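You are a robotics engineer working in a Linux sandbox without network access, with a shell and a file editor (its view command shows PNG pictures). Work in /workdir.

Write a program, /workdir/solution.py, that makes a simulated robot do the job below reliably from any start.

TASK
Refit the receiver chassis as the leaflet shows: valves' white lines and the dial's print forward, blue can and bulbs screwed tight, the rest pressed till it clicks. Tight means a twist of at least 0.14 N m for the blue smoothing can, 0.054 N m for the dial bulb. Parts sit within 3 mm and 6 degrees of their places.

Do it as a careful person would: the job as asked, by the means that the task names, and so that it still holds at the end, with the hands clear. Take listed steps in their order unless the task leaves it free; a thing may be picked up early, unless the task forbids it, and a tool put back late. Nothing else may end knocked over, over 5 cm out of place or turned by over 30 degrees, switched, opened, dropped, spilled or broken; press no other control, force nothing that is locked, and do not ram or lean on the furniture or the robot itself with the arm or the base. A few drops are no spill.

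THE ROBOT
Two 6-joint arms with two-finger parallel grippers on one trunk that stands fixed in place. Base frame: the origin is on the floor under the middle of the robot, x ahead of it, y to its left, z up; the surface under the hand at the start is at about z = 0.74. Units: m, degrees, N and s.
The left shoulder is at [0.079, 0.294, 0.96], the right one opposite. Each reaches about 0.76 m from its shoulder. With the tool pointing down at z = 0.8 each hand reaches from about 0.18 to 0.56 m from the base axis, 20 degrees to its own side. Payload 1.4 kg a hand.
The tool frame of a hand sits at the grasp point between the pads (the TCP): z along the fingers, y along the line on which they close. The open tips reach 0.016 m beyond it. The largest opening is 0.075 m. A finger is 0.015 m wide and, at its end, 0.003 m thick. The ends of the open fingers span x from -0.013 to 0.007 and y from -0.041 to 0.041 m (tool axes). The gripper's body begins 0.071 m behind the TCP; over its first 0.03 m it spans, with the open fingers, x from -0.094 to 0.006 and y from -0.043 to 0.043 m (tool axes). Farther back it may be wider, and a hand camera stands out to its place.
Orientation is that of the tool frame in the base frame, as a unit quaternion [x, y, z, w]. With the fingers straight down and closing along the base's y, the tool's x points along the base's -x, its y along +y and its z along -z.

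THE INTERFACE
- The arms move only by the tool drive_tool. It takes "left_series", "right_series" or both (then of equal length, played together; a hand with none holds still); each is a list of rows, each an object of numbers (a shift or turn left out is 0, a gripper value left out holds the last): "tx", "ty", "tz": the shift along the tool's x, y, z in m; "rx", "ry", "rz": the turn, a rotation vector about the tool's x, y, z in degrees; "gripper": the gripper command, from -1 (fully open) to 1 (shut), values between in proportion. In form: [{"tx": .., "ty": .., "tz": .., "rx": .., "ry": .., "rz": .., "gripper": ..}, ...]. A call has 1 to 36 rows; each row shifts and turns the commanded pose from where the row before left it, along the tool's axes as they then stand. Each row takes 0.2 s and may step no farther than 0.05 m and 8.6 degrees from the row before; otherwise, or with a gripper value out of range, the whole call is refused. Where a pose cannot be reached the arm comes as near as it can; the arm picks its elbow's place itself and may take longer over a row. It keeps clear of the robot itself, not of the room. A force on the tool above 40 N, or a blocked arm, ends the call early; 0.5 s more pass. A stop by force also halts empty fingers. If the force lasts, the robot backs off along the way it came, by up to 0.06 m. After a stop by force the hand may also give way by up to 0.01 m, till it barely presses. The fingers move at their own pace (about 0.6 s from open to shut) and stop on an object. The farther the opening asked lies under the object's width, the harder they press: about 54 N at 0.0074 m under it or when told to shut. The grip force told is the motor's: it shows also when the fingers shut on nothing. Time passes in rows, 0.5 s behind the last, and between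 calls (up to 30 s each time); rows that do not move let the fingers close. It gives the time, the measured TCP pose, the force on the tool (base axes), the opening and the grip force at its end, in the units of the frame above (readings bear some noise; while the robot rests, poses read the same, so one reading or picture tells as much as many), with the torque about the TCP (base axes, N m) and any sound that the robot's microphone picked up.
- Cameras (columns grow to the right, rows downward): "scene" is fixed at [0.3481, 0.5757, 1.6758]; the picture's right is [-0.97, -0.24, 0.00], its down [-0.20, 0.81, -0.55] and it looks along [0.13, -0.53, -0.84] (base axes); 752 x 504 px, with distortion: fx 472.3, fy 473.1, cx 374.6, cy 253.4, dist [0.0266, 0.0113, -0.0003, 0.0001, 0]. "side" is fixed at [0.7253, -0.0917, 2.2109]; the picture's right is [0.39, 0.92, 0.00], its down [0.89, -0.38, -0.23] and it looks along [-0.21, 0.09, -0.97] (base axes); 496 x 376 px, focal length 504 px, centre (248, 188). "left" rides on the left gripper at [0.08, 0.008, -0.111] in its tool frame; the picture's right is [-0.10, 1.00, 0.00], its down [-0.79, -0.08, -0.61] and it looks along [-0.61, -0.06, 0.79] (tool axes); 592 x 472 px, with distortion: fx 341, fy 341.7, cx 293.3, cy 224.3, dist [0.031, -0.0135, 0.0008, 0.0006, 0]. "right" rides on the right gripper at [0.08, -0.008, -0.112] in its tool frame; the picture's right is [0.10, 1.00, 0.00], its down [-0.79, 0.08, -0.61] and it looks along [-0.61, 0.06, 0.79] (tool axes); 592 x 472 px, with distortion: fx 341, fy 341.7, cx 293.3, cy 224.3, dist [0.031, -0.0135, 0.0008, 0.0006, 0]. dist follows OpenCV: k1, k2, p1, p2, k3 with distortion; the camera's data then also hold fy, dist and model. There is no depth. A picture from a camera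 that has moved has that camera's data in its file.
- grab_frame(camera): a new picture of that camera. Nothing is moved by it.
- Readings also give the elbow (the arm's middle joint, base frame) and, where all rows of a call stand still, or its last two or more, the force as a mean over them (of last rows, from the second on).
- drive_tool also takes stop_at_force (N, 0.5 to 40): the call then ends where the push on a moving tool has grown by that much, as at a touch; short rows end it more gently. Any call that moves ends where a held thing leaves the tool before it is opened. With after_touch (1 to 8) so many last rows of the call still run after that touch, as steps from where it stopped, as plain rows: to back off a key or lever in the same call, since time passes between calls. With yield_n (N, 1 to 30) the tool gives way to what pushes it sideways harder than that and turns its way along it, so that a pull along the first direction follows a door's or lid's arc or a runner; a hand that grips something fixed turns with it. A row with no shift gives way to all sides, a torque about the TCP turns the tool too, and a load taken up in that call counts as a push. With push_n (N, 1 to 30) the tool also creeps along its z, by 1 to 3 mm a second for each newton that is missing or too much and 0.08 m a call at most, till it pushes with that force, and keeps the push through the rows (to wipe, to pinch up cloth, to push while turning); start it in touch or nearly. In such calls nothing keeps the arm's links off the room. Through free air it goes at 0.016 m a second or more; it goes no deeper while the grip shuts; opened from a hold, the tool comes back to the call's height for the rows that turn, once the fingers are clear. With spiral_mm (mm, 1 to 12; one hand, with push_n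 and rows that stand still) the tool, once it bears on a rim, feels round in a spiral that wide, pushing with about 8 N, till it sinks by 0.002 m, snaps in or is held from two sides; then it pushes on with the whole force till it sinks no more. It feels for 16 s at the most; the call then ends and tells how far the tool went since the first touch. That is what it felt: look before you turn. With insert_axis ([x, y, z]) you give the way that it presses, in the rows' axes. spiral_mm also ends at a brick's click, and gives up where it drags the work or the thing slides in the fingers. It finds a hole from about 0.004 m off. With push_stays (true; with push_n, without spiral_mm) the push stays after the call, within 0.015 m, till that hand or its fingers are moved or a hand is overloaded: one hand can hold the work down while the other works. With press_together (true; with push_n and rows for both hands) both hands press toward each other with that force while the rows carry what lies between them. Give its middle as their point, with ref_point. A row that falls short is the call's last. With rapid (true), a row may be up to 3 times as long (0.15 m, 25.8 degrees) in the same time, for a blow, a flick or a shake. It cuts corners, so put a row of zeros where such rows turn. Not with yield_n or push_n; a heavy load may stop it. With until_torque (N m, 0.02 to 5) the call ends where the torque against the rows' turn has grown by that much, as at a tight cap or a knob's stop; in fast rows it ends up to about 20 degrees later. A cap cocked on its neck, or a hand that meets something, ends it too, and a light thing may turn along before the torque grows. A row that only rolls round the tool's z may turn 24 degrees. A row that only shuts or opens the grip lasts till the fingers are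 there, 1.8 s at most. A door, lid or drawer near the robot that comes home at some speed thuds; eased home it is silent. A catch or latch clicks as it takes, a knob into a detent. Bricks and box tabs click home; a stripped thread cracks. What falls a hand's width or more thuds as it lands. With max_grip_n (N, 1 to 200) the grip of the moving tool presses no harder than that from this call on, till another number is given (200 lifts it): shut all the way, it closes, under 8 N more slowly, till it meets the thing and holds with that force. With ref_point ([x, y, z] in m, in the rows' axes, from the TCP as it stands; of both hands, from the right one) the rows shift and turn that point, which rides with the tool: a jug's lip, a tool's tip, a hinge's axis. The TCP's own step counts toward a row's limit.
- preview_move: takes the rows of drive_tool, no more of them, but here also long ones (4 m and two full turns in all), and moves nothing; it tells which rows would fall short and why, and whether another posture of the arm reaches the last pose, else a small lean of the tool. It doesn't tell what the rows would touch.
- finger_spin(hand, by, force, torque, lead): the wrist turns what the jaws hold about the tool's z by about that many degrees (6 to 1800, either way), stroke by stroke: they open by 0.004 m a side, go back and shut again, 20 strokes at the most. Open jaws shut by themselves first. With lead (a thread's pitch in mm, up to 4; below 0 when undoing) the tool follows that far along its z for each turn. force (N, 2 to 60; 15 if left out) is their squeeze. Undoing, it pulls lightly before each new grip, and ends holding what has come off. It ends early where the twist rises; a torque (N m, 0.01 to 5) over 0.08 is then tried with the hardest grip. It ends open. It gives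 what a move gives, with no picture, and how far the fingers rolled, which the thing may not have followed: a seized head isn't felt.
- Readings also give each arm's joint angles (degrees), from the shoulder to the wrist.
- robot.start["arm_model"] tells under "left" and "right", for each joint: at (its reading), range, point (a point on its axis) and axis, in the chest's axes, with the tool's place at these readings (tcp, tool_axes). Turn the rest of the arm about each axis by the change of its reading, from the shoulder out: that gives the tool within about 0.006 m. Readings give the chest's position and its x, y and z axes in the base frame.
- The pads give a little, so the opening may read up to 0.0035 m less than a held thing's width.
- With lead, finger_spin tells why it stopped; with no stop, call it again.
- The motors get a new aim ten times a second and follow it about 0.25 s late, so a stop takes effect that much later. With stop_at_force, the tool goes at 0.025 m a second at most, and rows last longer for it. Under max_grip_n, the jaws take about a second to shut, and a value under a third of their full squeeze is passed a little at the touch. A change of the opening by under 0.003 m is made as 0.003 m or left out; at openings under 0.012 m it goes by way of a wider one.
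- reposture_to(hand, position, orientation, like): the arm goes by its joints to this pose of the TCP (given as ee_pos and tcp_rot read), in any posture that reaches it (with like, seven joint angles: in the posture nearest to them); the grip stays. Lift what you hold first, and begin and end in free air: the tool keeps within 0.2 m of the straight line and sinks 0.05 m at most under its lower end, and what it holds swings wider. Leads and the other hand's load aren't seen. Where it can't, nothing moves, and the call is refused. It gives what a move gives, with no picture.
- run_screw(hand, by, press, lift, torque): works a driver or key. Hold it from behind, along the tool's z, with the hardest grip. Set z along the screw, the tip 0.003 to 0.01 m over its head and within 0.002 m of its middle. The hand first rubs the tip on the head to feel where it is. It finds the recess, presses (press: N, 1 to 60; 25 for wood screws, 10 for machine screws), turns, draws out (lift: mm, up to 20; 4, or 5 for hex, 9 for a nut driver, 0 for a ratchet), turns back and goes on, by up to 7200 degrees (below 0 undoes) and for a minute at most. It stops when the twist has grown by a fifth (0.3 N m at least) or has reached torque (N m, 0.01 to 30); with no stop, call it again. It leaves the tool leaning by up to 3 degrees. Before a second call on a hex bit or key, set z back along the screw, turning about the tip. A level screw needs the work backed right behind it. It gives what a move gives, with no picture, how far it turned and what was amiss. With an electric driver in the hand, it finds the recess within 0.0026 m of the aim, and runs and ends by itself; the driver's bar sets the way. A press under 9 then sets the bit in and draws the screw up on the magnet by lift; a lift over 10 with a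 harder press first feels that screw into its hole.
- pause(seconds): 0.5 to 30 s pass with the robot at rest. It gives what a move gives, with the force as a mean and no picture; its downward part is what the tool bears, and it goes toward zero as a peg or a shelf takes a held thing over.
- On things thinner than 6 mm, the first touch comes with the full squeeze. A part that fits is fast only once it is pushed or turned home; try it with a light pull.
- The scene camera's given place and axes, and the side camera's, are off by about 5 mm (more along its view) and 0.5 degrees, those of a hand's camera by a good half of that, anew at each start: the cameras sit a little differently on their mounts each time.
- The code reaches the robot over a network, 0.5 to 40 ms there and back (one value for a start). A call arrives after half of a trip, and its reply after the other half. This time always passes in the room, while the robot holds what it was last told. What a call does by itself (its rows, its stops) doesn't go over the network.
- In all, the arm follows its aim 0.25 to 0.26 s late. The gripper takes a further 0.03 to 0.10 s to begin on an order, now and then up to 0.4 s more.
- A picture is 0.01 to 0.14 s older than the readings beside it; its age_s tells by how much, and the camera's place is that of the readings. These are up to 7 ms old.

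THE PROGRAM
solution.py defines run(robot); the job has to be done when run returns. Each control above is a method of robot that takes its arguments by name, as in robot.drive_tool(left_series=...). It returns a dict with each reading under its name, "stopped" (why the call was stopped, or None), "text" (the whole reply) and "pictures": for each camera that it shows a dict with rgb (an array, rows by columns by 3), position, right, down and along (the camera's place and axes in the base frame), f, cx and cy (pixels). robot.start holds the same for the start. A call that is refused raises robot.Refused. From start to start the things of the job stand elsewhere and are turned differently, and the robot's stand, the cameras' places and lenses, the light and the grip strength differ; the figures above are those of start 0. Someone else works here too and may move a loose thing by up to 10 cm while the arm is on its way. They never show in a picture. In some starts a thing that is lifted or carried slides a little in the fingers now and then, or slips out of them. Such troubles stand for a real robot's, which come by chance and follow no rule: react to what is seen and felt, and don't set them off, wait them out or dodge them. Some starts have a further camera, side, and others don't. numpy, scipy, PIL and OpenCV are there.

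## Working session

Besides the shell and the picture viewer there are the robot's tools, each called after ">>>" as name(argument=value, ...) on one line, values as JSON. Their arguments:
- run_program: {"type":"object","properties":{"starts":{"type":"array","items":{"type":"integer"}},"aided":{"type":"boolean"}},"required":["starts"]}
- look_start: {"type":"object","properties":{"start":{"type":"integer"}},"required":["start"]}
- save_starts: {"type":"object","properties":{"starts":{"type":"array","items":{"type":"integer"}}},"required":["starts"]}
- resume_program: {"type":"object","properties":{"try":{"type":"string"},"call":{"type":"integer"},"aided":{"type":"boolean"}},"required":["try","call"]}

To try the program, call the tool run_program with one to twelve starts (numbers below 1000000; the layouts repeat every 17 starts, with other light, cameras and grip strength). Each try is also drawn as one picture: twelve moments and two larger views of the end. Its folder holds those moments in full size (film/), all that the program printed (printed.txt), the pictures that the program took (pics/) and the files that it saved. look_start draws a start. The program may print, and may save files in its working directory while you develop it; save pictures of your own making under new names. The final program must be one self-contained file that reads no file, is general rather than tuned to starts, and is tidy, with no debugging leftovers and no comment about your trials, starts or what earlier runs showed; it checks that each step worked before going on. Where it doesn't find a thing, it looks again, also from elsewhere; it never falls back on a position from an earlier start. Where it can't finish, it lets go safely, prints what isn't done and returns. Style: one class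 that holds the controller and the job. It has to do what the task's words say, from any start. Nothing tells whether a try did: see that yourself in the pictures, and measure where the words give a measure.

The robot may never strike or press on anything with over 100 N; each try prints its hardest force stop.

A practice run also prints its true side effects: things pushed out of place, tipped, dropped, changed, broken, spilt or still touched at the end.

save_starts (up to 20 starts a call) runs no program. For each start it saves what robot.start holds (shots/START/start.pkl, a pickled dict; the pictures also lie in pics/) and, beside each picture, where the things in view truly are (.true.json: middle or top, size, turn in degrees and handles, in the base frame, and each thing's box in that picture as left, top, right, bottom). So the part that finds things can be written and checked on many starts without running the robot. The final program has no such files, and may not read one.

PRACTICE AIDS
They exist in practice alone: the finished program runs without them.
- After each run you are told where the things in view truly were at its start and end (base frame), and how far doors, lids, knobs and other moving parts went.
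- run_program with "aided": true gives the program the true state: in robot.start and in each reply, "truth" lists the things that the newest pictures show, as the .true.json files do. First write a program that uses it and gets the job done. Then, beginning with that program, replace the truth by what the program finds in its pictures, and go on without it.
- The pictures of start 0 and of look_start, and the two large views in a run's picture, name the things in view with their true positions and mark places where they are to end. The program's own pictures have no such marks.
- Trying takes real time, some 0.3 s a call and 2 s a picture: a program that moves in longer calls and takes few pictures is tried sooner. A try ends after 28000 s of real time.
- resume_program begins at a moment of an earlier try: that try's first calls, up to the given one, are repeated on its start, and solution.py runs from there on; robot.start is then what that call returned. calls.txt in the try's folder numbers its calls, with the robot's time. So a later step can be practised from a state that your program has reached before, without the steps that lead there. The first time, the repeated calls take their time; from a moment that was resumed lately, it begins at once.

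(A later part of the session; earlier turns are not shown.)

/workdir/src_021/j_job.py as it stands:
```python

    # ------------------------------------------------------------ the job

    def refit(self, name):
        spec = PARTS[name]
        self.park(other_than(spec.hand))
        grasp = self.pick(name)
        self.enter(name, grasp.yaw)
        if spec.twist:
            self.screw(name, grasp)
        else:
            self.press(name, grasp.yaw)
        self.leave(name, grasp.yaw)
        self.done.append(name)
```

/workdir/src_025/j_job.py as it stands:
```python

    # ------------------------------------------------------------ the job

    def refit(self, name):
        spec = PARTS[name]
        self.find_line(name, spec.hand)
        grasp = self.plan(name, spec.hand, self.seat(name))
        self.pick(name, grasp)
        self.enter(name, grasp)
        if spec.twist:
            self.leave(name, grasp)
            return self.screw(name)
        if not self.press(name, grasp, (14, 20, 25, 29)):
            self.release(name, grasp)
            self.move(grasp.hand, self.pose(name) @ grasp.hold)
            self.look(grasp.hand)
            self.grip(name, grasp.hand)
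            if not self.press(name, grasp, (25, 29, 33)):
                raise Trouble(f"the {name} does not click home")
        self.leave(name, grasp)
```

```bash
cd /workdir; cp solution.py final_057.py; cp -r src src_057; ls -la; ls -la src; md5sum solution.py; cat build.sh; ls runs | tail -30
```

```text
total 1852
drwxr-xr-x  20 agent agent    4096 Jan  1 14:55 .
drwxr-xr-x  22 root  root     4096 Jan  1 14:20 ..
drwxr-xr-x   2 agent agent    4096 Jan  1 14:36 __pycache__
-rw-r--r--   1 agent agent       4 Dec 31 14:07 arg.txt
-rw-r--r--   1 agent agent    3157 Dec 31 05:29 ba0.py
-rw-r--r--   1 agent agent    3528 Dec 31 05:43 ba1.py
-rwxr-xr-x   1 agent agent     246 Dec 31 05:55 build.sh
-rw-r--r--   1 agent agent 1045513 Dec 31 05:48 camposes.pkl
-rw-r--r--   1 agent agent     564 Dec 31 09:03 cl.py
-rw-r--r--   1 agent agent  100120 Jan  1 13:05 core.py
-rw-r--r--   1 agent agent    6970 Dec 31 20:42 dev.py
-rw-r--r--   1 agent agent     546 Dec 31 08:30 ed.py
-rwxr-xr-x   1 agent agent     439 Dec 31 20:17 ev.sh
-rwxr-xr-x   1 agent agent     342 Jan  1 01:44 ev2.sh
-rw-r--r--   1 agent agent  100168 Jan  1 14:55 final_057.py
-rw-r--r--   1 agent agent   11648 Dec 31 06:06 fr.npy
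-rwxr-xr-x   1 agent agent     307 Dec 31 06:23 lg.sh
-rw-r--r--   1 agent agent    6076 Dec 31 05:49 lib0.py
-rw-r--r--   1 agent agent  161989 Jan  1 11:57 log.txt
-rw-r--r--   1 agent agent     842 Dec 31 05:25 mont.py
-rw-r--r--   1 agent agent    3219 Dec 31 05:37 off0.py
-rw-r--r--   1 agent agent    2911 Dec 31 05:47 params.pkl
drwxr-xr-x   2 agent agent    4096 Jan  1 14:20 pics
-rw-r--r--   1 agent agent    4504 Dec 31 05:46 pmodel.py
-rw-r--r--   1 agent agent     289 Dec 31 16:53 r22.sh
drwxr-xr-x 152 agent agent    4096 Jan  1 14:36 runs
-rwxr-xr-x   1 agent agent     441 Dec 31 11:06 sec.sh
drwxr-xr-x  22 agent agent    4096 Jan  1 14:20 shots
-rw-r--r--   1 agent agent  100168 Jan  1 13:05 solution.py
drwxr-xr-x   2 agent agent    4096 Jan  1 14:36 src
drwxr-xr-x   2 agent agent    4096 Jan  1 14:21 src_021
drwxr-xr-x   2 agent agent    4096 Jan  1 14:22 src_025
drwxr-xr-x   2 agent agent    4096 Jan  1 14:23 src_030
drwxr-xr-x   2 agent agent    4096 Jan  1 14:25 src_034
drwxr-xr-x   2 agent agent    4096 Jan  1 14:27 src_039
drwxr-xr-x   2 agent agent    4096 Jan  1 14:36 src_042
drwxr-xr-x   2 agent agent    4096 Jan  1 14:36 src_043
drwxr-xr-x   2 agent agent    4096 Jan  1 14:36 src_046
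drwxr-xr-x   2 agent agent    4096 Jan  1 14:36 src_052
drwxr-xr-x   2 agent agent    4096 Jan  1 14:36 src_056
drwxr-xr-x   2 agent agent    4096 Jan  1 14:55 src_057
-rw-r--r--   1 agent agent    1259 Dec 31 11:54 st.py
drwxr-xr-x   3 agent agent    4096 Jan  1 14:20 start0
-rw-r--r--   1 agent agent    1824 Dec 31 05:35 t1.py
-rw-r--r--   1 agent agent     652 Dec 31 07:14 t10.py
-rw-r--r--   1 agent agent     913 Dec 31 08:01 t11.py
-rw-r--r--   1 agent agent    1303 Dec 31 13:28 t12.py
-rw-r--r--   1 agent agent     745 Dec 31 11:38 t13.py
-rw-r--r--   1 agent agent    1294 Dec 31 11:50 t14.py
-rw-r--r--   1 agent agent     736 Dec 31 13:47 t15.py
-rw-r--r--   1 agent agent     334 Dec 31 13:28 t16.py
-rw-r--r--   1 agent agent    2003 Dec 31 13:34 t17.py
-rw-r--r--   1 agent agent    1400 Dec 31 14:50 t18.py
-rw-r--r--   1 agent agent    1026 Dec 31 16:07 t19.py
-rw-r--r--   1 agent agent     989 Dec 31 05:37 t2.py
-rw-r--r--   1 agent agent     732 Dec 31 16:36 t20.py
-rw-r--r--   1 agent agent     904 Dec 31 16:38 t21.py
-rw-r--r--   1 agent agent    4178 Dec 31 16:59 t22.py
-rw-r--r--   1 agent agent    1174 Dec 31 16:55 t23.py
-rw-r--r--   1 agent agent    1315 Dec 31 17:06 t24.py
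-rw-r--r--   1 agent agent    2009 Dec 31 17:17 t25.py
-rw-r--r--   1 agent agent     793 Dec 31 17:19 t26.py
-rw-r--r--   1 agent agent     421 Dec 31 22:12 t27.py
-rw-r--r--   1 agent agent    1298 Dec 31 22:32 t28.py
-rw-r--r--   1 agent agent    1056 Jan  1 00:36 t29.py
-rw-r--r--   1 agent agent    1316 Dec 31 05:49 t3.py
-rw-r--r--   1 agent agent     733 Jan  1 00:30 t30.py
-rw-r--r--   1 agent agent    1272 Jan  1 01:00 t31.py
-rw-r--r--   1 agent agent     441 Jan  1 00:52 t32.py
-rw-r--r--   1 agent agent     545 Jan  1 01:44 t33.py
-rw-r--r--   1 agent agent    2510 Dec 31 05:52 t4.py
-rw-r--r--   1 agent agent    1934 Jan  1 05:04 t40.py
-rw-r--r--   1 agent agent     631 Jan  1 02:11 t41.py
-rw-r--r--   1 agent agent     759 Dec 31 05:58 t5.py
-rw-r--r--   1 agent agent    1395 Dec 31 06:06 t6.py
-rw-r--r--   1 agent agent     578 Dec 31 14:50 t7.py
-rw-r--r--   1 agent agent     435 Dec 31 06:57 t8.py
-rw-r--r--   1 agent agent     625 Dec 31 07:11 t9.py
-rw-r--r--   1 agent agent     632 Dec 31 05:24 tab.py
-rw-r--r--   1 agent agent     668 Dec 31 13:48 tq.py
-rw-r--r--   1 agent agent    1289 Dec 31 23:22 tq2.py
-rw-r--r--   1 agent agent     622 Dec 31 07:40 tr.py
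drwxr-xr-x   2 agent agent    4096 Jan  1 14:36 v
-rw-r--r--   1 agent agent    2287 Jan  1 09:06 x1.py
-rw-r--r--   1 agent agent     722 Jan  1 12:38 x2.py
-rw-r--r--   1 agent agent    1748 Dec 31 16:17 x3.py
-rw-r--r--   1 agent agent    1277 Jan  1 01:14 xcan.py
-rw-r--r--   1 agent agent    1355 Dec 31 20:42 xdrop.py
-rw-r--r--   1 agent agent     390 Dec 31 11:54 xfull.py
-rw-r--r--   1 agent agent    1324 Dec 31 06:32 zo.py
-rw-r--r--   1 agent agent    1129 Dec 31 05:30 zoom.py
total 132
drwxr-xr-x  2 agent agent  4096 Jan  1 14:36 .
drwxr-xr-x 20 agent agent  4096 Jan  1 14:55 ..
-rw-r--r--  1 agent agent 25236 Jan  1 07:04 a_geom.py
-rw-r--r--  1 agent agent 15614 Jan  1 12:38 b_models.py
-rw-r--r--  1 agent agent  2282 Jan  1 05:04 c0_head.py
-rw-r--r--  1 agent agent  8260 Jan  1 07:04 c_track.py
-rw-r--r--  1 agent agent  7158 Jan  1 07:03 d_move.py
-rw-r--r--  1 agent agent  5124 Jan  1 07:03 e_look.py
-rw-r--r--  1 agent agent 12050 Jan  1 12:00 f_find.py
-rw-r--r--  1 agent agent  6809 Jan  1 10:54 g_plan.py
-rw-r--r--  1 agent agent 12817 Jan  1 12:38 h_work.py
-rw-r--r--  1 agent agent  4770 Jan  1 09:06 j_job.py
-rw-r--r--  1 agent agent    48 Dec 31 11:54 zz_run.txt
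6f2d4ba7ae2ccc3cce5b3bb4f42079ff  solution.py
#!/bin/bash
# build.sh [extra files appended]
cd /workdir; cat src/a_geom.py src/b_models.py src/c0_head.py src/c_track.py src/d_move.py $(ls src/[e-z]_*.py 2>/dev/null) > core.py; cat core.py "$@" > solution.py; python -m py_compile solution.py
051_start105
051_start106
051_start107
051_start109
051_start111
051_start133
052_start103
052_start106
052_start107
052_start111
052_start113
052_start114
052_start115
052_start117
053_start218
054_start103
055_start107
056_start115
057_start221
057_start222
057_start223
057_start224
057_start225
057_start226
057_start227
057_start228
057_start229
057_start230
057_start231
057_start232
```

```bash
cd /workdir; ./build.sh src/zz_run.txt; md5sum solution.py final_057.py; diff solution.py final_057.py | head -50; wc src/*; ls -la runs/057_start22[6-9] runs/057_start230
```

```text
6f2d4ba7ae2ccc3cce5b3bb4f42079ff  solution.py
6f2d4ba7ae2ccc3cce5b3bb4f42079ff  final_057.py
   549   3448  25236 src/a_geom.py
   278   2215  15614 src/b_models.py
    45    249   2282 src/c0_head.py
   151    946   8260 src/c_track.py
   135    818   7158 src/d_move.py
   100    588   5124 src/e_look.py
   212   1370  12050 src/f_find.py
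   110    796   6809 src/g_plan.py
   229   1417  12817 src/h_work.py
   105    484   4770 src/j_job.py
     4      3     48 src/zz_run.txt
  1918  12334 100168 total
runs/057_start226:
total 8
drwxr-xr-x   2 agent agent 4096 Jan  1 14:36 .
drwxr-xr-x 152 agent agent 4096 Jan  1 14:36 ..

runs/057_start227:
total 8
drwxr-xr-x   2 agent agent 4096 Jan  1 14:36 .
drwxr-xr-x 152 agent agent 4096 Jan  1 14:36 ..

runs/057_start228:
total 8
drwxr-xr-x   2 agent agent 4096 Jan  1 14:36 .
drwxr-xr-x 152 agent agent 4096 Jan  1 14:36 ..

runs/057_start229:
total 8
drwxr-xr-x   2 agent agent 4096 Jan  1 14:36 .
drwxr-xr-x 152 agent agent 4096 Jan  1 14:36 ..

runs/057_start230:
total 8
drwxr-xr-x   2 agent agent 4096 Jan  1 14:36 .
drwxr-xr-x 152 agent agent 4096 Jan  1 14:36 ..
```

```bash
cd /workdir; cat dev.py; echo ------; cat x1.py; echo ------; cat xfull.py; echo ------; cat x2.py; echo -----; cat sec.sh; cat t5.py; cat ed.py
```

```text
# development harness: logging, overlays, checkpoints.  exec'd after the sources.
import os,pickle,time,traceback,re
np.set_printoptions(precision=2,suppress=True,linewidth=200)
U6=np.repeat([MM,DEG],3)
def fm(x,n=1): return '['+' '.join(f'{v:.{n}f}' for v in np.ravel(x))+']'
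def log(*a):
    with open('log.txt','a') as f: print(*a,file=f)
def diff(A,B): return fm(np.r_[(A[:3,3]-B[:3,3])*1000,rotvec(A[:3,:3]@B[:3,:3].T)/DEG])
STD=('stops so far','hardest press of base, trunk or arm so far','stopped','text','time','pictures','truth','chest position','chest axes','taken')
class Spy:
    def __init__(s,r): s.r=r; s.start=r.start; s.Refused=r.Refused; s.n=0; s.truth=r.start.get('truth'); s.pic=None; s.stops=[]
    def __getattr__(s,k):
        def f(**kw):
            if time.time()-T0>LIMIT: log('TIME UP'); raise SystemExit
            try: r=getattr(s.r,k)(**kw)
            except s.Refused as e: log('REFUSED',k,e); raise
            s.n+=1
            if k!='grab_frame' and (r.get('stopped') or 'out of reach' in r['text']): s.stops.append(' '.join(l for l in r['text'].split('\n') if 'stop' in l or 'reach' in l or 'heard' in l))
            if k=='grab_frame': s.truth=r.get('truth'); s.pic=r['pictures'][kw['camera']]
            return r
        return f
def overlay(t,v,names=None,sc=1.5):
    im=cv2.resize((255*(np.clip(v.image[:,:,::-1],0,255)/255)**.75).astype(np.uint8),None,fx=sc,fy=sc,interpolation=cv2.INTER_CUBIC)
    ed=t.edges_of(v,names or [n for n,x in t.nodes.items() if len(x.shape)],spacing=4)
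    if ed:
        off,sure=match_edges(v,ed,ed.pixels,3)
        for p,o,s in zip(ed.pixels,off,sure):
            cv2.circle(im,tuple(np.round(((p+.5)*sc-.5)*16).astype(int)),12,(0,255,0) if s>0 and abs(o)<1 else (255,0,255),-1,cv2.LINE_AA,4)
    return im[::-1,::-1].copy() if v.camera.startswith(HANDS) else im
class Dev(ChassisRefit):
    def __init__(s,robot,run=None,n=0):
        os.makedirs('my',exist_ok=True); s.lastview=None
        if run: s.robot=Spy(robot); s.resume(run,n)
        else: super().__init__(Spy(robot))
    def state(s):
        d={k:v for k,v in vars(s).items() if k not in('robot','lastview')}
        d['nodes']={n:Data(**{**vars(x),'shape':shape_key(x.shape)}) for n,x in s.nodes.items()}
        return d
    def restore(s,f):
        d=pickle.load(open(f,'rb')); d=d.get('state',d)
        for x in d['nodes'].values(): x.shape=all_shapes()[x.shape] if isinstance(x.shape,str) else x.shape
        vars(s).update(d)
    def mark(s,tag):
        s.flush(); pickle.dump(s.state(),open(f'my/ck{s.robot.n}.pkl','wb')); log(f'=== {tag} (call {s.robot.n})')
    def resume(s,run,n):
        s.restore(f'/workdir/runs/{run}/my/ck{n}.pkl'); s.robot.n=n
    def flush(s):
        if s.lastview is not None:
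            n,v=s.lastview; s.lastview=None
            if OVERLAYS: cv2.imwrite(f'my/o{n:03d}.jpg',overlay(s,v),[1,88])
    def drive(s,h,aims,gap=None,**o):
        s.flush(); a=s.arms[h]; n0=len(s.robot.stops)
        try: return super().drive(h,aims,gap,**o)
        finally:
          for t in s.robot.stops[n0:]: log('STOP',t)
          s.logdrive(h,aims)
    def logdrive(s,h,aims):
        r=s.reply; a=s.arms[h]
        ex={k:v for k,v in r.items() if k not in STD and not k.startswith(('left_','right_')) and 'allow a turn' not in k and 'stopped' not in k}
        log(f"{s.robot.n} {r['time']:.0f}s",h[0],len(aims),fm(a.read[:3,3]*1000),'err','z%.1f'%(a.read[2,3]*1000),diff(a.read,aims[-1]),'F',fm(r[h+'_contact_force'],0),fm(r[h+'_ft_torque'],2),'gap',round(a.gap*1000,1),r[h+'_gripper_force'],r['stopped'] or '',ex or '')
        with open('my/calls.pkl','ab') as f: pickle.dump(dict(n=s.robot.n,h=h,aim=aims[-1],read=a.read,joints=a.joints,F=r[h+'_contact_force'],M=r[h+'_ft_torque'],text=r['text']),f)
        return r
    def picture(s,c):
        s.flush(); v=super().picture(c); s.lastview=(s.robot.n,v)
        p=dict(s.robot.pic); p['rgb']=cv2.imencode('.png',p['rgb'])[1]
        pickle.dump(dict(state=s.state(),pic=p,cam=c,truth=s.robot.truth),open(f'my/p{s.robot.n:03d}.pkl','wb'))
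        return v
    def fit(s,v,names,*a,**k):
        f=super().fit(v,names,*a,**k)
        if s.astray&set(names) and len(names)==1: return f
        if 'finger' not in names[0] or not f or f.score<.5: log(f'   fit p{s.robot.n}',names[0] if len(names)<3 else 'many',f and f'{f.score:.2f} n={f.count:.0f}',' '.join(f'{n}:{e:.2f}' for n,e in f.each.items() if e<.35) if f and len(names)>2 else '')
        return f
    def true(s,name):
        k=name.replace('first ','').replace('second ','').replace('blue can','blue'); X=s.pose(name)
        ts=[t for t in s.robot.truth or [] if k in t['name']]
        if not ts: return log('   true',name,'unseen')
        t=min(ts,key=lambda t:length(t['centre'][:2]-X[:2,3])); h=SIZE[k]
        log('   true',name,fm(np.array(t['centre'])*1000,0),'foot/top',t['foot_top_z'],'yaw',t['yaw']+90,'tilt',t['tilt'],'| believed',fm(carry(X,(0,0,h*MM/2))*1000),f'yaw {yaw_of(X):.1f} tilt {tilt_of(X):.1f}',{k:v for k,v in t.items() if k not in('name','centre','size','yaw','tilt','foot_top_z','box')} or '')
    def from_truth(s,i):
        import json,glob
        T={}
        for f in glob.glob(f'/workdir/shots/{i%17}/pics/*.true.json'):
            for t in json.load(open(f))['things']: T[(t['name'],tuple(t['centre']))]=t
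        X=lambda t:level(t['centre'][:2]+[t['foot_top_z'][0]],t['yaw']+90); W={}
        get=lambda k:sorted([t for t in T.values() if k in t['name']],key=lambda t:-t['centre'][1])
        for n in PARTS: W[n]=X(get(n.replace('first ','').replace('second ','').replace('blue can','blue'))[-1 if 'second' in n else 0])
        S=(1,1,0,0,0,.5)
        s.add('chassis',None,X(get('chassis')[0])@level((.011,0,0)),CHASSIS,S)
        s.add('valve tray',None,level(np.r_[(W['red valve'][:2,3]+W['grey valve'][:2,3])/2,.74],yaw_of(W['tuning drum'])),FIXTURES['valve tray'].shape,S)
        s.add('can tray',None,level(np.r_[(W['blue can'][:2,3]+W['voltage plug'][:2,3])/2,.74],yaw_of(W['blue can'])),FIXTURES['can tray'].shape,S)
        s.add('dial stand',None,shifted(W['dial glass'],-.006*UP),STAND,S)
        for n,p in PARTS.items():
            par=None if 'screen' in n else 'dial stand' if 'dial' in n else 'valve tray' if p.hand=='left' else 'can tray'
            s.add(n,par,inv(s.pose(par))@W[n],p.shape,(.6,.6,0,0,0,0))
SIZE={'gold valve':82,'red valve':82,'screen':62,'coil can':66,'black valve':86,'glass valve':92,'grey valve':74,'blue':70,'tuning drum':24,'voltage plug':25,'bulb':31,'dial glass':56}
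OVERLAYS=True; T0=time.time(); LIMIT=2400
def all_shapes():
    d={k:v for k,v in globals().items() if k.isupper() and isinstance(v,list) and v and isinstance(v[0],Data)}
    d.update({n:p.shape for n,p in {**FIXTURES,**PARTS}.items()}); d['TRAY']=d['can tray'][:1]; d.update({f'f{k}':v for k,v in FINGERS.items()}); return d
def shape_key(sh):
    for k,v in all_shapes().items():
        if v is sh: return k
    return sh
------
def seat_err(s,n,yaw=0): log('SEAT',n,fm(np.r_[s.off_seat(n),as_six(inv(s.seat(n,yaw))@s.pose(n))[3:]/DEG]))
def wrapm(name):
    def deco(f):
        g=getattr(Dev,name); setattr(Dev,name,lambda s,*a,**k:f(s,lambda:g(s,*a,**k),*a,**k))
    return deco
@wrapm('look')
def _(s,call,h,patient=True):
    v=call()
    if not patient: log('IMPATIENT'); return v
    n=s.arms['left'].holds or s.arms['right'].holds; c=getattr(s,'cur',None)
    if n: log(f'      p{s.robot.n}{h[0]} off',fm(s.off_seat(n)[:2]),'h %.1f tilt %.1f'%(s.height_of(n),tilt_of(s.pose(n))),'ch %.2f held %.2f'%(v.seen.get('chassis',0),v.seen.get(n,0)))
    elif c: log(f'      p{s.robot.n}{h[0]} {c} %.2f'%v.seen.get(c,0),'in hand',fm(carry(inv(s.pose(h+' hand'))@s.pose(c),UP*PARTS[c].grip*MM)*1000))
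    if n: s.true(n)
    return v
for _n in ('plan_fitting','plan_changing','plan_turning'):
    @wrapm(_n)
    def _(s,call,n,_n=_n):
        g=s.g=call(); log('PLAN',n,_n[5:],*descr(g)); return g
def descr(g):
    if not hasattr(g,'hold'): return ['none']
    H=g.hold; lean=np.arctan2(-H[2,0],-H[2,2])/DEG
    return [g.hand,'lean %.0f turn %.0f'%(lean,wrap(heading_of(H[:,1])-90)),'yaw',g.yaw,'skew',g.skew,'sweep',getattr(g,'sweep',0),'ease %.2f'%(g.ease if hasattr(g,'ease') else g.worth)]+([fm(g.stopover[:3,3]*1000,0),'tilt %.0f to %.0f'%(tilt_of(g.stopover),heading_of(g.stopover[:,2]))] if getattr(g,'stopover',None) is not None else [])
def gs(g): return '%.2f %s t%.0f/%.0f'%(g.worth,fm(g.middle*1000,0),tilt_of(g.pose),heading_of(g.pose[:,2]))
_pd=pinned_down
def pinned_down(v,sh,m):
    g=_pd(v,sh,m); log('PINNED',fm(m*1000,0),gs(g)); return g
@wrapm('seek')
def _(s,call,v,n,places,*a):
    r=call(); log('SEEK',n,v.camera,r,fm(s.pose(n)[:2,3]*1000,0),'%.1f'%yaw_of(s.pose(n))); return r
@wrapm('read_line')
def _(s,call,v,n):
    r=call(); log('LINE',n,n not in s.unread,'%.1f'%yaw_of(s.pose(n)),[t['yaw']+90 for t in s.robot.truth or [] if t['name']==n]); return r
for _n in ('enter','press','screw','hunt','set_down'):
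    @wrapm(_n)
    def _(s,call,n,*a,_n=_n,**k):
        s.cur=n; s.mark(_n+' '+n); return call()
@wrapm('leave')
def _(s,call,n,g):
    try: return call()
    finally: log('LEFT',n,s.sounds); seat_err(s,n,g.yaw); s.true(n)
@wrapm('hunt')
def _(s,call,n):
    call(); s.true(n)

------

@wrapm('draw_back')
def _(s,call):
    log('TROUBLE',traceback.format_exc().strip().split('\n')[-1]); s.mark('draw_back'); return call()
@wrapm('fetch')
def _(s,call,n):
    s.cur=n; s.mark('fetch '+n); return call()
def run(robot):
    s=Dev(robot)
    try: s.run(); s.picture('scene')
    except Exception: log(traceback.format_exc()); print(traceback.format_exc()[-400:])
    s.flush()
------
CASES=[('047_start218',33,'gold valve'),('051_start103',135,'red valve'),('051_start107',35,'gold valve'),('052_start115',86,'red valve')]
def run(robot):
    import glob
    here=np.r_[robot.start['left_ee_pos'],robot.start['right_ee_pos']]; best=None
    for r,ck,n in CASES:
        ck=min((int(p.split('ck')[1][:-4]) for p in glob.glob(f'/workdir/runs/{r}/my/ck*.pkl')),key=lambda k:abs(k-ck))
        s=Dev(robot,r,ck); d=length(np.r_[s.arms['left'].read[:3,3],s.arms['right'].read[:3,3]]-here)
        if best is None or d<best[0]: best=d,s,n
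    d,s,n=best; print('match %.4f'%d)
    try: print(s.see_through(n))
    except Exception: log(traceback.format_exc()); print(traceback.format_exc()[-600:])
    s.flush()
-----
#!/bin/bash
# sec.sh run "from pattern" "to pattern" [width] : part of a log, compact
f=$(ls -d /workdir/runs/$1)/log.txt
awk -v a="$2" -v b="$3" '$0~a{p=1} p{print} p&&$0~b{exit}' $f | grep -v "^   fit p" | sed -E 's/^([0-9]+) [0-9]+s ([lr] [0-9]+) \[[^]]*\] err/\1 \2/; s/foot.top \[[^]]*\] //; s/believed //; s/^   true [a-z ]*/   T /; s/^ +/ /; s/-0\.0+([] ])/0\1/g; s/([[ -])0\./\1./g; s/(yaw -?[0-9]+)\.[0-9]/\1/g' | cut -c1-${4:-170}
exec(open('core.py').read()); exec(open('dev.py').read()); exec(open('x1.py').read())
import sys
def load(run,n):
    d=pickle.load(open(f'runs/{run}/my/p{n:03d}.pkl','rb'))
    s=Dev.__new__(Dev); s.restore(f'runs/{run}/my/p{n:03d}.pkl'); s.robot=Data(n=n,truth=d['truth']); s.lastview=None
    p=dict(d['pic']); p['rgb']=cv2.imdecode(p['rgb'],1); v=make_view(p,d['cam']); v.pic=p
    return s,v
if __name__=='__main__':
  for n in (13,15,17,19,21,25,28):
    s,v=load('007_start2',n); a=s.arms['left']
    goal=s.pose('chassis')@level(np.r_[PARTS['gold valve'].seat[:2],60]*MM,0)@inv(s.nodes['gold valve'].local)
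    print(n,fm(a.read[:3,3]*1000),fm(a.joints),fm(solve_arm(a,a.read)[0]),'goal',fm(solve_arm(a,s.aim_for('left',goal))[0]),v.pic.get('age_s'))
def sub(f,a,b):
    f='/workdir/'+f; s=open(f).read(); assert s.count(a)==1,(f,a,s.count(a)); open(f,'w').write(s.replace(a,b))
def method(f,name,new):
    """replace a whole def (method or function) by new text"""
    import re
    f='/workdir/'+f; s=open(f).read()
    m=re.search(r'^( *)def '+name+r'\(',s,re.M); assert m,name
    ind=m.group(1); rest=s[m.end():]
    e=re.search(r'\n\n+(?= {0,%d}[^ \n])'%len(ind),rest)
    end=m.end()+(e.start() if e else len(rest.rstrip('\n')))
    open(f,'w').write(s[:m.start()]+new.strip('\n')+s[end:])
```

```bash
cd /workdir; cat src/h_work.py src/j_job.py
```

```text
    # ------------------------------------------------------------ taking a part

    def expect(self, view, name):
        """Insist that a thing shows where the picture should show it, or else what it stands in."""
        parent = self.nodes[name].parent
        faint = not parent and name in self.missed & self.hunted  # missed, yet found again: it may lie in shadow
        if view.seen.get(name, view.seen.get(parent, 1)) < 0.2 and not faint:
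            self.missed.add(parent or name)
            if name in PARTS and name not in FIXTURES and view.seen.get(parent, 0 if parent else 1) > 0.4:
                self.astray.add(name)
            raise Trouble(f"the {name} is not where it was")
        return view

    def check_around(self, view, name):
        """Before going down among things: the one wanted is there, and no other has been moved."""
        for moved in self.expect(view, name).missing - self.missed:
            self.missed.add(moved)
            raise Trouble(f"the {moved} is not where it was")
        return view

    def find_line(self, name):
        """Look at a standing valve from several sides till its white line shows."""
        hand = self.nearer_hand(self.pose(name))
        for swing in (0, 50, -50, 90, -90):
            if name in self.unread and tilt_of(self.pose(name)) < 25:
                self.park(other_than(hand))
                self.read_line(self.expect(self.face(hand, self.middle(name), swing), name), name)

    def approach(self, name, grasp):
        """Bring the open fingers down around a part."""
        spec, hand, arm = grasp.spec, grasp.hand, self.arms[grasp.hand]

        def tool():
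            return swivelled(self.pose(name), spec, grasp.skew) @ grasp.hold

        self.park(other_than(hand))
        self.travel(hand, shifted(tool(), UP * max(0.045, TABLE_Z + 0.11 - tool()[2, 3])), spec.opening)
        self.check_around(self.look(hand), name)
        if tilt_of(self.pose(name)) > 25:  # the jaws may be far from level: come in square to their line
            self.move(hand, shifted(tool(), unit(UP - tool()[:3, 1] * tool()[2, 1]) * 0.025))
            self.expect(self.look(hand), name)
        for allowed in (1.2, 1.6, 2, 3, 4):
            self.move(hand, tool())
            self.expect(self.look(hand), name)
            if apart(self.pose(hand + " hand"), tool())[0] < allowed * (2 - spec.pad / 10):
                return
            if apart(arm.read, arm.aim)[0] > 20:  # something is in the way
                break
        raise Trouble(f"the fingers do not get to the {name}")

    def grip(self, name, hand, force=200):
        spec = PARTS[name]
        self.set_gap(hand, 0, force)
        self.add(name, hand + " hand", inv(self.pose(hand + " hand")) @ self.pose(name), self.shape_of(name))
        local = self.nodes[name].local
        local[1, 3] -= carry(local, UP * self.pivot(name)[2, 3])[1]
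        self.loosen(name, (1, 0.7, 1, 1.5, 1.5, 2.5 * spec.keyed), self.pivot(name))
        self.arms[hand].holds = name
        self.check_grip(hand)

    def check_grip(self, hand):
        arm = self.arms[hand]
        if arm.holds and arm.gap < 0.55 * PARTS[arm.holds].width * MM:
            name, arm.holds = arm.holds, None
            self.add(name, None, self.pose(name), PARTS[name].shape)
            self.astray.add(name)
            raise Trouble(f"the {name} is not in the fingers")

    def pick(self, name, grasp):
        """Take a part up from where it stands."""
        hand, rack = grasp.hand, self.nodes[name].parent
        self.approach(name, grasp)
        self.grasp, grasp.rack, grasp.origin = grasp, rack, self.nodes[name].local
        if rack in RACKS:  # skew jaws turn the rack a little as they shut
            self.nodes[rack].local = self.nodes[rack].local @ level((0, 0, 0), grasp.skew)
        elif grasp.skew:
            self.nodes[name].local = swivelled(grasp.origin, grasp.spec, grasp.skew)
        self.grip(name, hand)
        if rack in RACKS:
            self.loosen(rack, np.array([1.5, 1.5, 0, 0, 0, 1]) * (1 + abs(grasp.skew) / 6))
        rise = 0.028 + PARTS[name].over * MM * (self.height_of(name) > DECK - 10)
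        self.move(hand, shifted(self.pose(hand + " hand"), UP * rise), step=0.005)
        view = self.look(hand)
        if "valve" in name and name not in self.unread:
            self.read_line(view, name)

    def set_down(self, name, hand, parent, local):
        """Put the held part down gently, in a rack or on the mat, and draw back."""
        arm = self.arms[hand]
        for go, height in ((self.travel, 0.04), (self.move, 0.012), (self.move, 0.004)):
            go(hand, self.carrying(name, shifted(self.pose(parent) @ local, UP * height)))
            self.look(hand)
        fall = self.middle(name)[2] - carry(self.pose(parent) @ local, middle_of(PARTS[name].shape))[2]
        self.drive(hand, shaken(arm, straight(arm.aim, shifted(arm.aim, -UP * (fall + 0.004)), 0.002)))
        self.add(name, parent, local, self.shape_of(name), (3, 3, 1, 1, 1, 2))
        arm.holds = None
        self.set_gap(hand, max(self.grasp.spec.opening, PARTS[name].opening))
        self.move(hand, shifted(self.pose(hand + " hand"), UP * 0.05))
        if self.look(hand).seen.get(name, 1) < 0.2 or tilt_of(local) > 25:  # it may have toppled or rolled
            self.astray.add(name)

    def release(self, name, grasp):
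        """Open the fingers on a part that stands in its place on the chassis."""
        spec = PARTS[name]
        height = np.clip(self.height_of(name), spec.seat[2], spec.rest)
        self.add(name, "chassis", inv(self.pose("chassis")) @ self.seat(name, grasp.yaw, height), spec.shape,
                 (0.5, 0.5, 1.5, 1, 1, 2 * spec.keyed))
        self.arms[grasp.hand].holds = self.entered = None
        self.set_gap(grasp.hand, spec.opening)

    def leave(self, name, grasp):
        """Let go of a part in its place, draw back and see that it stands there."""
        self.release(name, grasp)
        self.loosen("chassis", (0.3, 0.3, 0, 0, 0, 0.1))
        self.move(grasp.hand, shifted(self.pose(grasp.hand + " hand"), UP * 0.03))
        self.expect(self.look(grasp.hand), name)

    # ------------------------------------------------------------ fitting a part

    def carrying(self, name, pose):
        """The hand's pose that puts the held part at this pose."""
        return pose @ inv(self.nodes[name].local)

    def off_seat(self, name):
        """Where a part's foot is against its place, in mm along the chassis' axes."""
        return carry(inv(self.seat(name)), self.pose(name)[:3, 3]) / MM

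    def height_of(self, name):
        return PARTS[name].seat[2] + self.off_seat(name)[2]

    def second_look(self, name, grasp):
        """Let the other hand's camera tell what the holding hand's own cannot: how far off the part is."""
        other = other_than(grasp.hand)
        self.loosen(name, (1.5, 0, 1.5, 0, 2.5, 0), self.pivot(name))
        view = self.face(other, carry(self.pose(name), UP * 0.01), 15 if other == "left" else -15)
        self.check_around(view, "chassis")
        self.park(other)

    def line_up(self, name, grasp, height, aside=(0, 0), slack=1, nod=0):
        """Bring the held part's foot over its place at this height, nodding by so many degrees about the jaws' line."""
        for allowed in (0.7, 0.9, 1.2, 1.5, 2):
            goal = self.seat(name, 0, height) @ level(np.r_[aside, 0] * MM, grasp.yaw)
            self.move(grasp.hand, self.carrying(name, goal @ frame(rot(self.pivot(name)[:3, 1] * nod * DEG))))
            self.expect(self.look(grasp.hand), "chassis")
            if length(self.off_seat(name)[:2] - aside) < allowed * slack:
                break

    def pushes(self, name, hand, base, forces, ahead=0):
        """The aims that make the hand, standing at the motor pose base, push its part
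        straight down, along a line so many mm ahead of the part's axis."""
        point = carry(base @ self.nodes[name].local @ self.pivot(name), (ahead * MM, 0, 0))
        return [loaded(self.arms[hand], base, -UP * force, point) for force in forces]

    def enter(self, name, grasp):
        """Carry the held part over and set it into its opening with a light push."""
        spec, hand = PARTS[name], grasp.hand
        arm, node, aside = self.arms[hand], self.nodes[name], np.zeros(2)
        self.travel(hand, self.carrying(name, self.seat(name, grasp.yaw, spec.rim + spec.over + 22)))
        view = self.check_around(self.look(hand), "chassis")
        if "chassis" not in view.seen or spec.shape is DIAL or apart(node.local, inv(grasp.hold))[0] > 5:
            self.second_look(name, grasp)
        if spec.over:
            self.line_up(name, grasp, spec.rim + spec.over - 8, slack=3)
        self.sounds = ""
        unsure = 120 / spec.grip * (name in self.hunted)  # degrees: a short part's tilt is hard to see after a fall
        for attempt, nod in enumerate(unsure * np.array([0, 0, 1, -1, 2, -2])):
            self.line_up(name, grasp, spec.rim + 5, aside, 3 if spec.over else 1, nod)
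            base = shifted(arm.aim, -UP * (self.height_of(name) - max(spec.rest, spec.rim - 9)) * MM)
            jiggle = shaken(arm, self.pushes(name, hand, base, (0.5, 1, 2)))
            self.drive(hand, straight(arm.aim, base, 0.002) + [base] + jiggle)
            held, self.entered = node.local, name
            self.loosen(name, (0.5, 0, 1, 0, 2.5, 0), self.pivot(name))
            self.expect(self.look(hand), "chassis")
            sunk = spec.rim - self.height_of(name) > np.clip(0.4 * (spec.rim - spec.rest), 1.4, 3)
            if "snap" in self.sounds or (sunk and length(self.off_seat(name)[:2]) < 6):
                node.local = held
                return
            aside, self.entered = np.clip(aside - 0.6 * self.off_seat(name)[:2], -3, 3), None
            if attempt % 2:
                self.move(hand, self.carrying(name, self.seat(name, grasp.yaw, spec.rim + 15)))
                self.second_look(name, grasp)
        raise Trouble(f"the {name} does not go into its place")

    def press(self, name, grasp, peaks):
        """Push the held part straight down, in ever firmer strokes; True once it is home."""
        spec, hand, heights = PARTS[name], grasp.hand, [np.inf]
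        base = self.aim_for(hand, self.carrying(name, self.seat(name, grasp.yaw)))
        push = partial(self.pushes, name, hand, eased(self.arms[hand], base, (base @ self.nodes[name].local)[:3, 3], 1))
        for peak in peaks:
            rocking = np.array([0, -1, -1, 0, 1, 1, 0]) * (peak - 18) / 2.5 if peak > 25 else np.zeros(3)
            self.drive(hand, push(np.arange(3, peak, 3)) + [push([peak], ahead)[0] for ahead in rocking]
                       + push(np.r_[np.arange(peak, 0, -3.5), 0.5]))
            if "snap" in self.sounds:
                return True
            if not spec.clicks:
                self.expect(self.look(hand), "chassis")
                heights.append(self.off_seat(name)[2])
                if heights[-2] - 0.8 < heights[-1] < 3:  # it is down, and a firmer push sinks it no more
                    return True
        return False

    def screw(self, name):
        """Turn a part in, stroke by stroke, till the twist has grown by well over what counts as tight."""
        spec, grasp = PARTS[name], self.plan_turning(name)
        hand, twists = grasp.hand, [0.05]
        self.nodes[name].local[:3, :3] = np.eye(3)
        self.approach(name, grasp)
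        for turned in np.arange(0, 1800, grasp.sweep):
            self.grasp, self.entered = grasp, name
            self.grip(name, hand, SCREW_GRIP)
            height = np.clip(self.height_of(name), spec.seat[2], spec.rest)
            down = height < spec.seat[2] + 2 or turned > 900
            yaws = np.linspace(0, -grasp.sweep, int(grasp.sweep / 6) + 2)
            way = [self.aim_for(hand, self.carrying(name, self.seat(name, yaw, height))) for yaw in yaws]
            way = [self.pushes(name, hand, aim, [2])[0] for aim in way]
            for piece in np.array_split(way, len(way) // 6 if down else 1):
                self.drive(hand, [*piece, piece[-1], piece[-1]])
                twists.append(self.reply[hand + "_ft_torque"][2])
                if down and is_tight(twists, spec.twist):
                    return grasp
            self.release(name, grasp)
            way = [self.aim_for(hand, self.seat(name, yaw, height - 0.6) @ grasp.hold) for yaw in yaws[::-1]]
            self.settle(hand, way[-1:], before=way[:-1])
            self.expect(self.look(hand), name)
            if apart(self.pose(hand + " hand"), self.pose(name) @ grasp.hold)[0] > 2:
                self.move(hand, self.pose(name) @ grasp.hold)
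        self.threaded.discard(name)
        raise Trouble(f"the {name} does not get tight")

    # ------------------------------------------------------------ the job

    def choose_hold(self, name):
        """Find a part and choose how to take it: straight to its place if that can be done."""
        if name in self.astray or not self.known(name):
            find = self.seek_in_stand if PARTS[name].shape is DIAL else self.hunt
            find(name)
        self.find_line(name)
        if name not in self.unread:
            grasp = self.plan_fitting(name)
            if grasp.ease > (-0.3 if PARTS[name].shape is DIAL else 0.1):
                return grasp
        return self.plan_changing(name)

    def fetch(self, name):
        """Get a part into a hold that suits its place, if need be by way of the mat."""
        if not self.known("chassis"):
            raise Trouble("the chassis is nowhere to be seen")
        for _ in range(6):
            if not any(arm.holds for arm in self.arms.values()):
                self.pick(name, self.choose_hold(name))
            if self.grasp.stopover is None:
                return
            self.set_down(name, self.grasp.hand, None, self.grasp.stopover)
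        raise Trouble(f"the {name} cannot be brought into a fitting hold")

    def press_home(self, name, grasp):
        """Press a part till it clicks, if need be with a new grip that lets it straighten itself."""
        if self.press(name, grasp, (14, 20, 25, 29)):
            return grasp
        self.release(name, grasp)
        self.move(grasp.hand, self.pose(name) @ grasp.hold)
        self.look(grasp.hand)
        self.grip(name, grasp.hand)
        self.entered = name
        if self.press(name, grasp, (25, 29, 33)):
            return grasp
        self.release(name, grasp)
        self.think_again(name)
        raise Trouble(f"the {name} does not click home")

    def think_again(self, name):
        """Doubt a part that does not click: after a fall it may be the wrong way up, and
        the screens, which look alike from either end, each fit only their own valve."""
        if name not in SCREENS:
            self.astray |= self.hunted & {name}
        elif name in self.hunted:
            self.nodes[name].local = upended(SCREEN, self.nodes[name].local)
        elif name == SCREENS[0]:
            self.seats.update(zip(SCREENS, [self.seats[screen] for screen in SCREENS[::-1]]))

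    def refit(self, name):
        """Take a part on from wherever it is now till it is fast in its place."""
        spec = PARTS[name]
        self.threaded -= self.astray
        if name not in self.threaded:
            self.fetch(name)
            self.enter(name, self.grasp)
            if spec.twist:
                self.threaded.add(name)
                self.leave(name, self.grasp)
        grasp = self.screw(name) if spec.twist else self.press_home(name, self.grasp)
        self.done.add(name)
        self.leave(name, grasp)

    def draw_back(self):
        """Leave a part that stands in its opening there, and lift both hands clear of everything."""
        for hand, arm in self.arms.items():
            self.hold_still(hand)
            arm.droop, arm.doubt = np.zeros(6), 1.0
            with suppress(Trouble):
                if arm.holds and self.entered:
                    self.release(arm.holds, self.grasp)
                pose = self.pose(hand + " hand")
                lowest = carry(pose, self.carried_points(hand, arm.gap))[:, 2].min()
                if lowest < TABLE_Z + 0.14:
                    self.move(hand, shifted(pose, UP * (TABLE_Z + 0.15 - lowest)), step=0.008)
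        self.entered = None

    def see_through(self, name):
        """Carry out one step of the leaflet, taking stock afresh after each mishap; True if it is done."""
        self.missed, mishaps = set(), Counter()
        while sum(mishaps.values()) < 10 and 4 not in mishaps.values():
            try:
                if mishaps or not self.known("chassis"):
                    self.survey(self.missed)
                if name not in self.done:
                    self.refit(name)
                break
            except (Trouble, self.robot.Refused) as trouble:
                print(f"At the {name}: {trouble}.")
                mishaps[str(trouble)] += 1
                self.draw_back()
        return name in self.done

    def run(self):
        finished = all(self.see_through(name) for name in PARTS)
        for hand, arm in self.arms.items():
            with suppress(Trouble, self.robot.Refused):
                if arm.holds:
                    self.set_down(arm.holds, hand, self.grasp.rack, self.grasp.origin)
                self.park(hand)
        print("The chassis is refitted." if finished else
              "Not done: " + ", ".join(name for name in PARTS if name not in self.done) + ".")
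```

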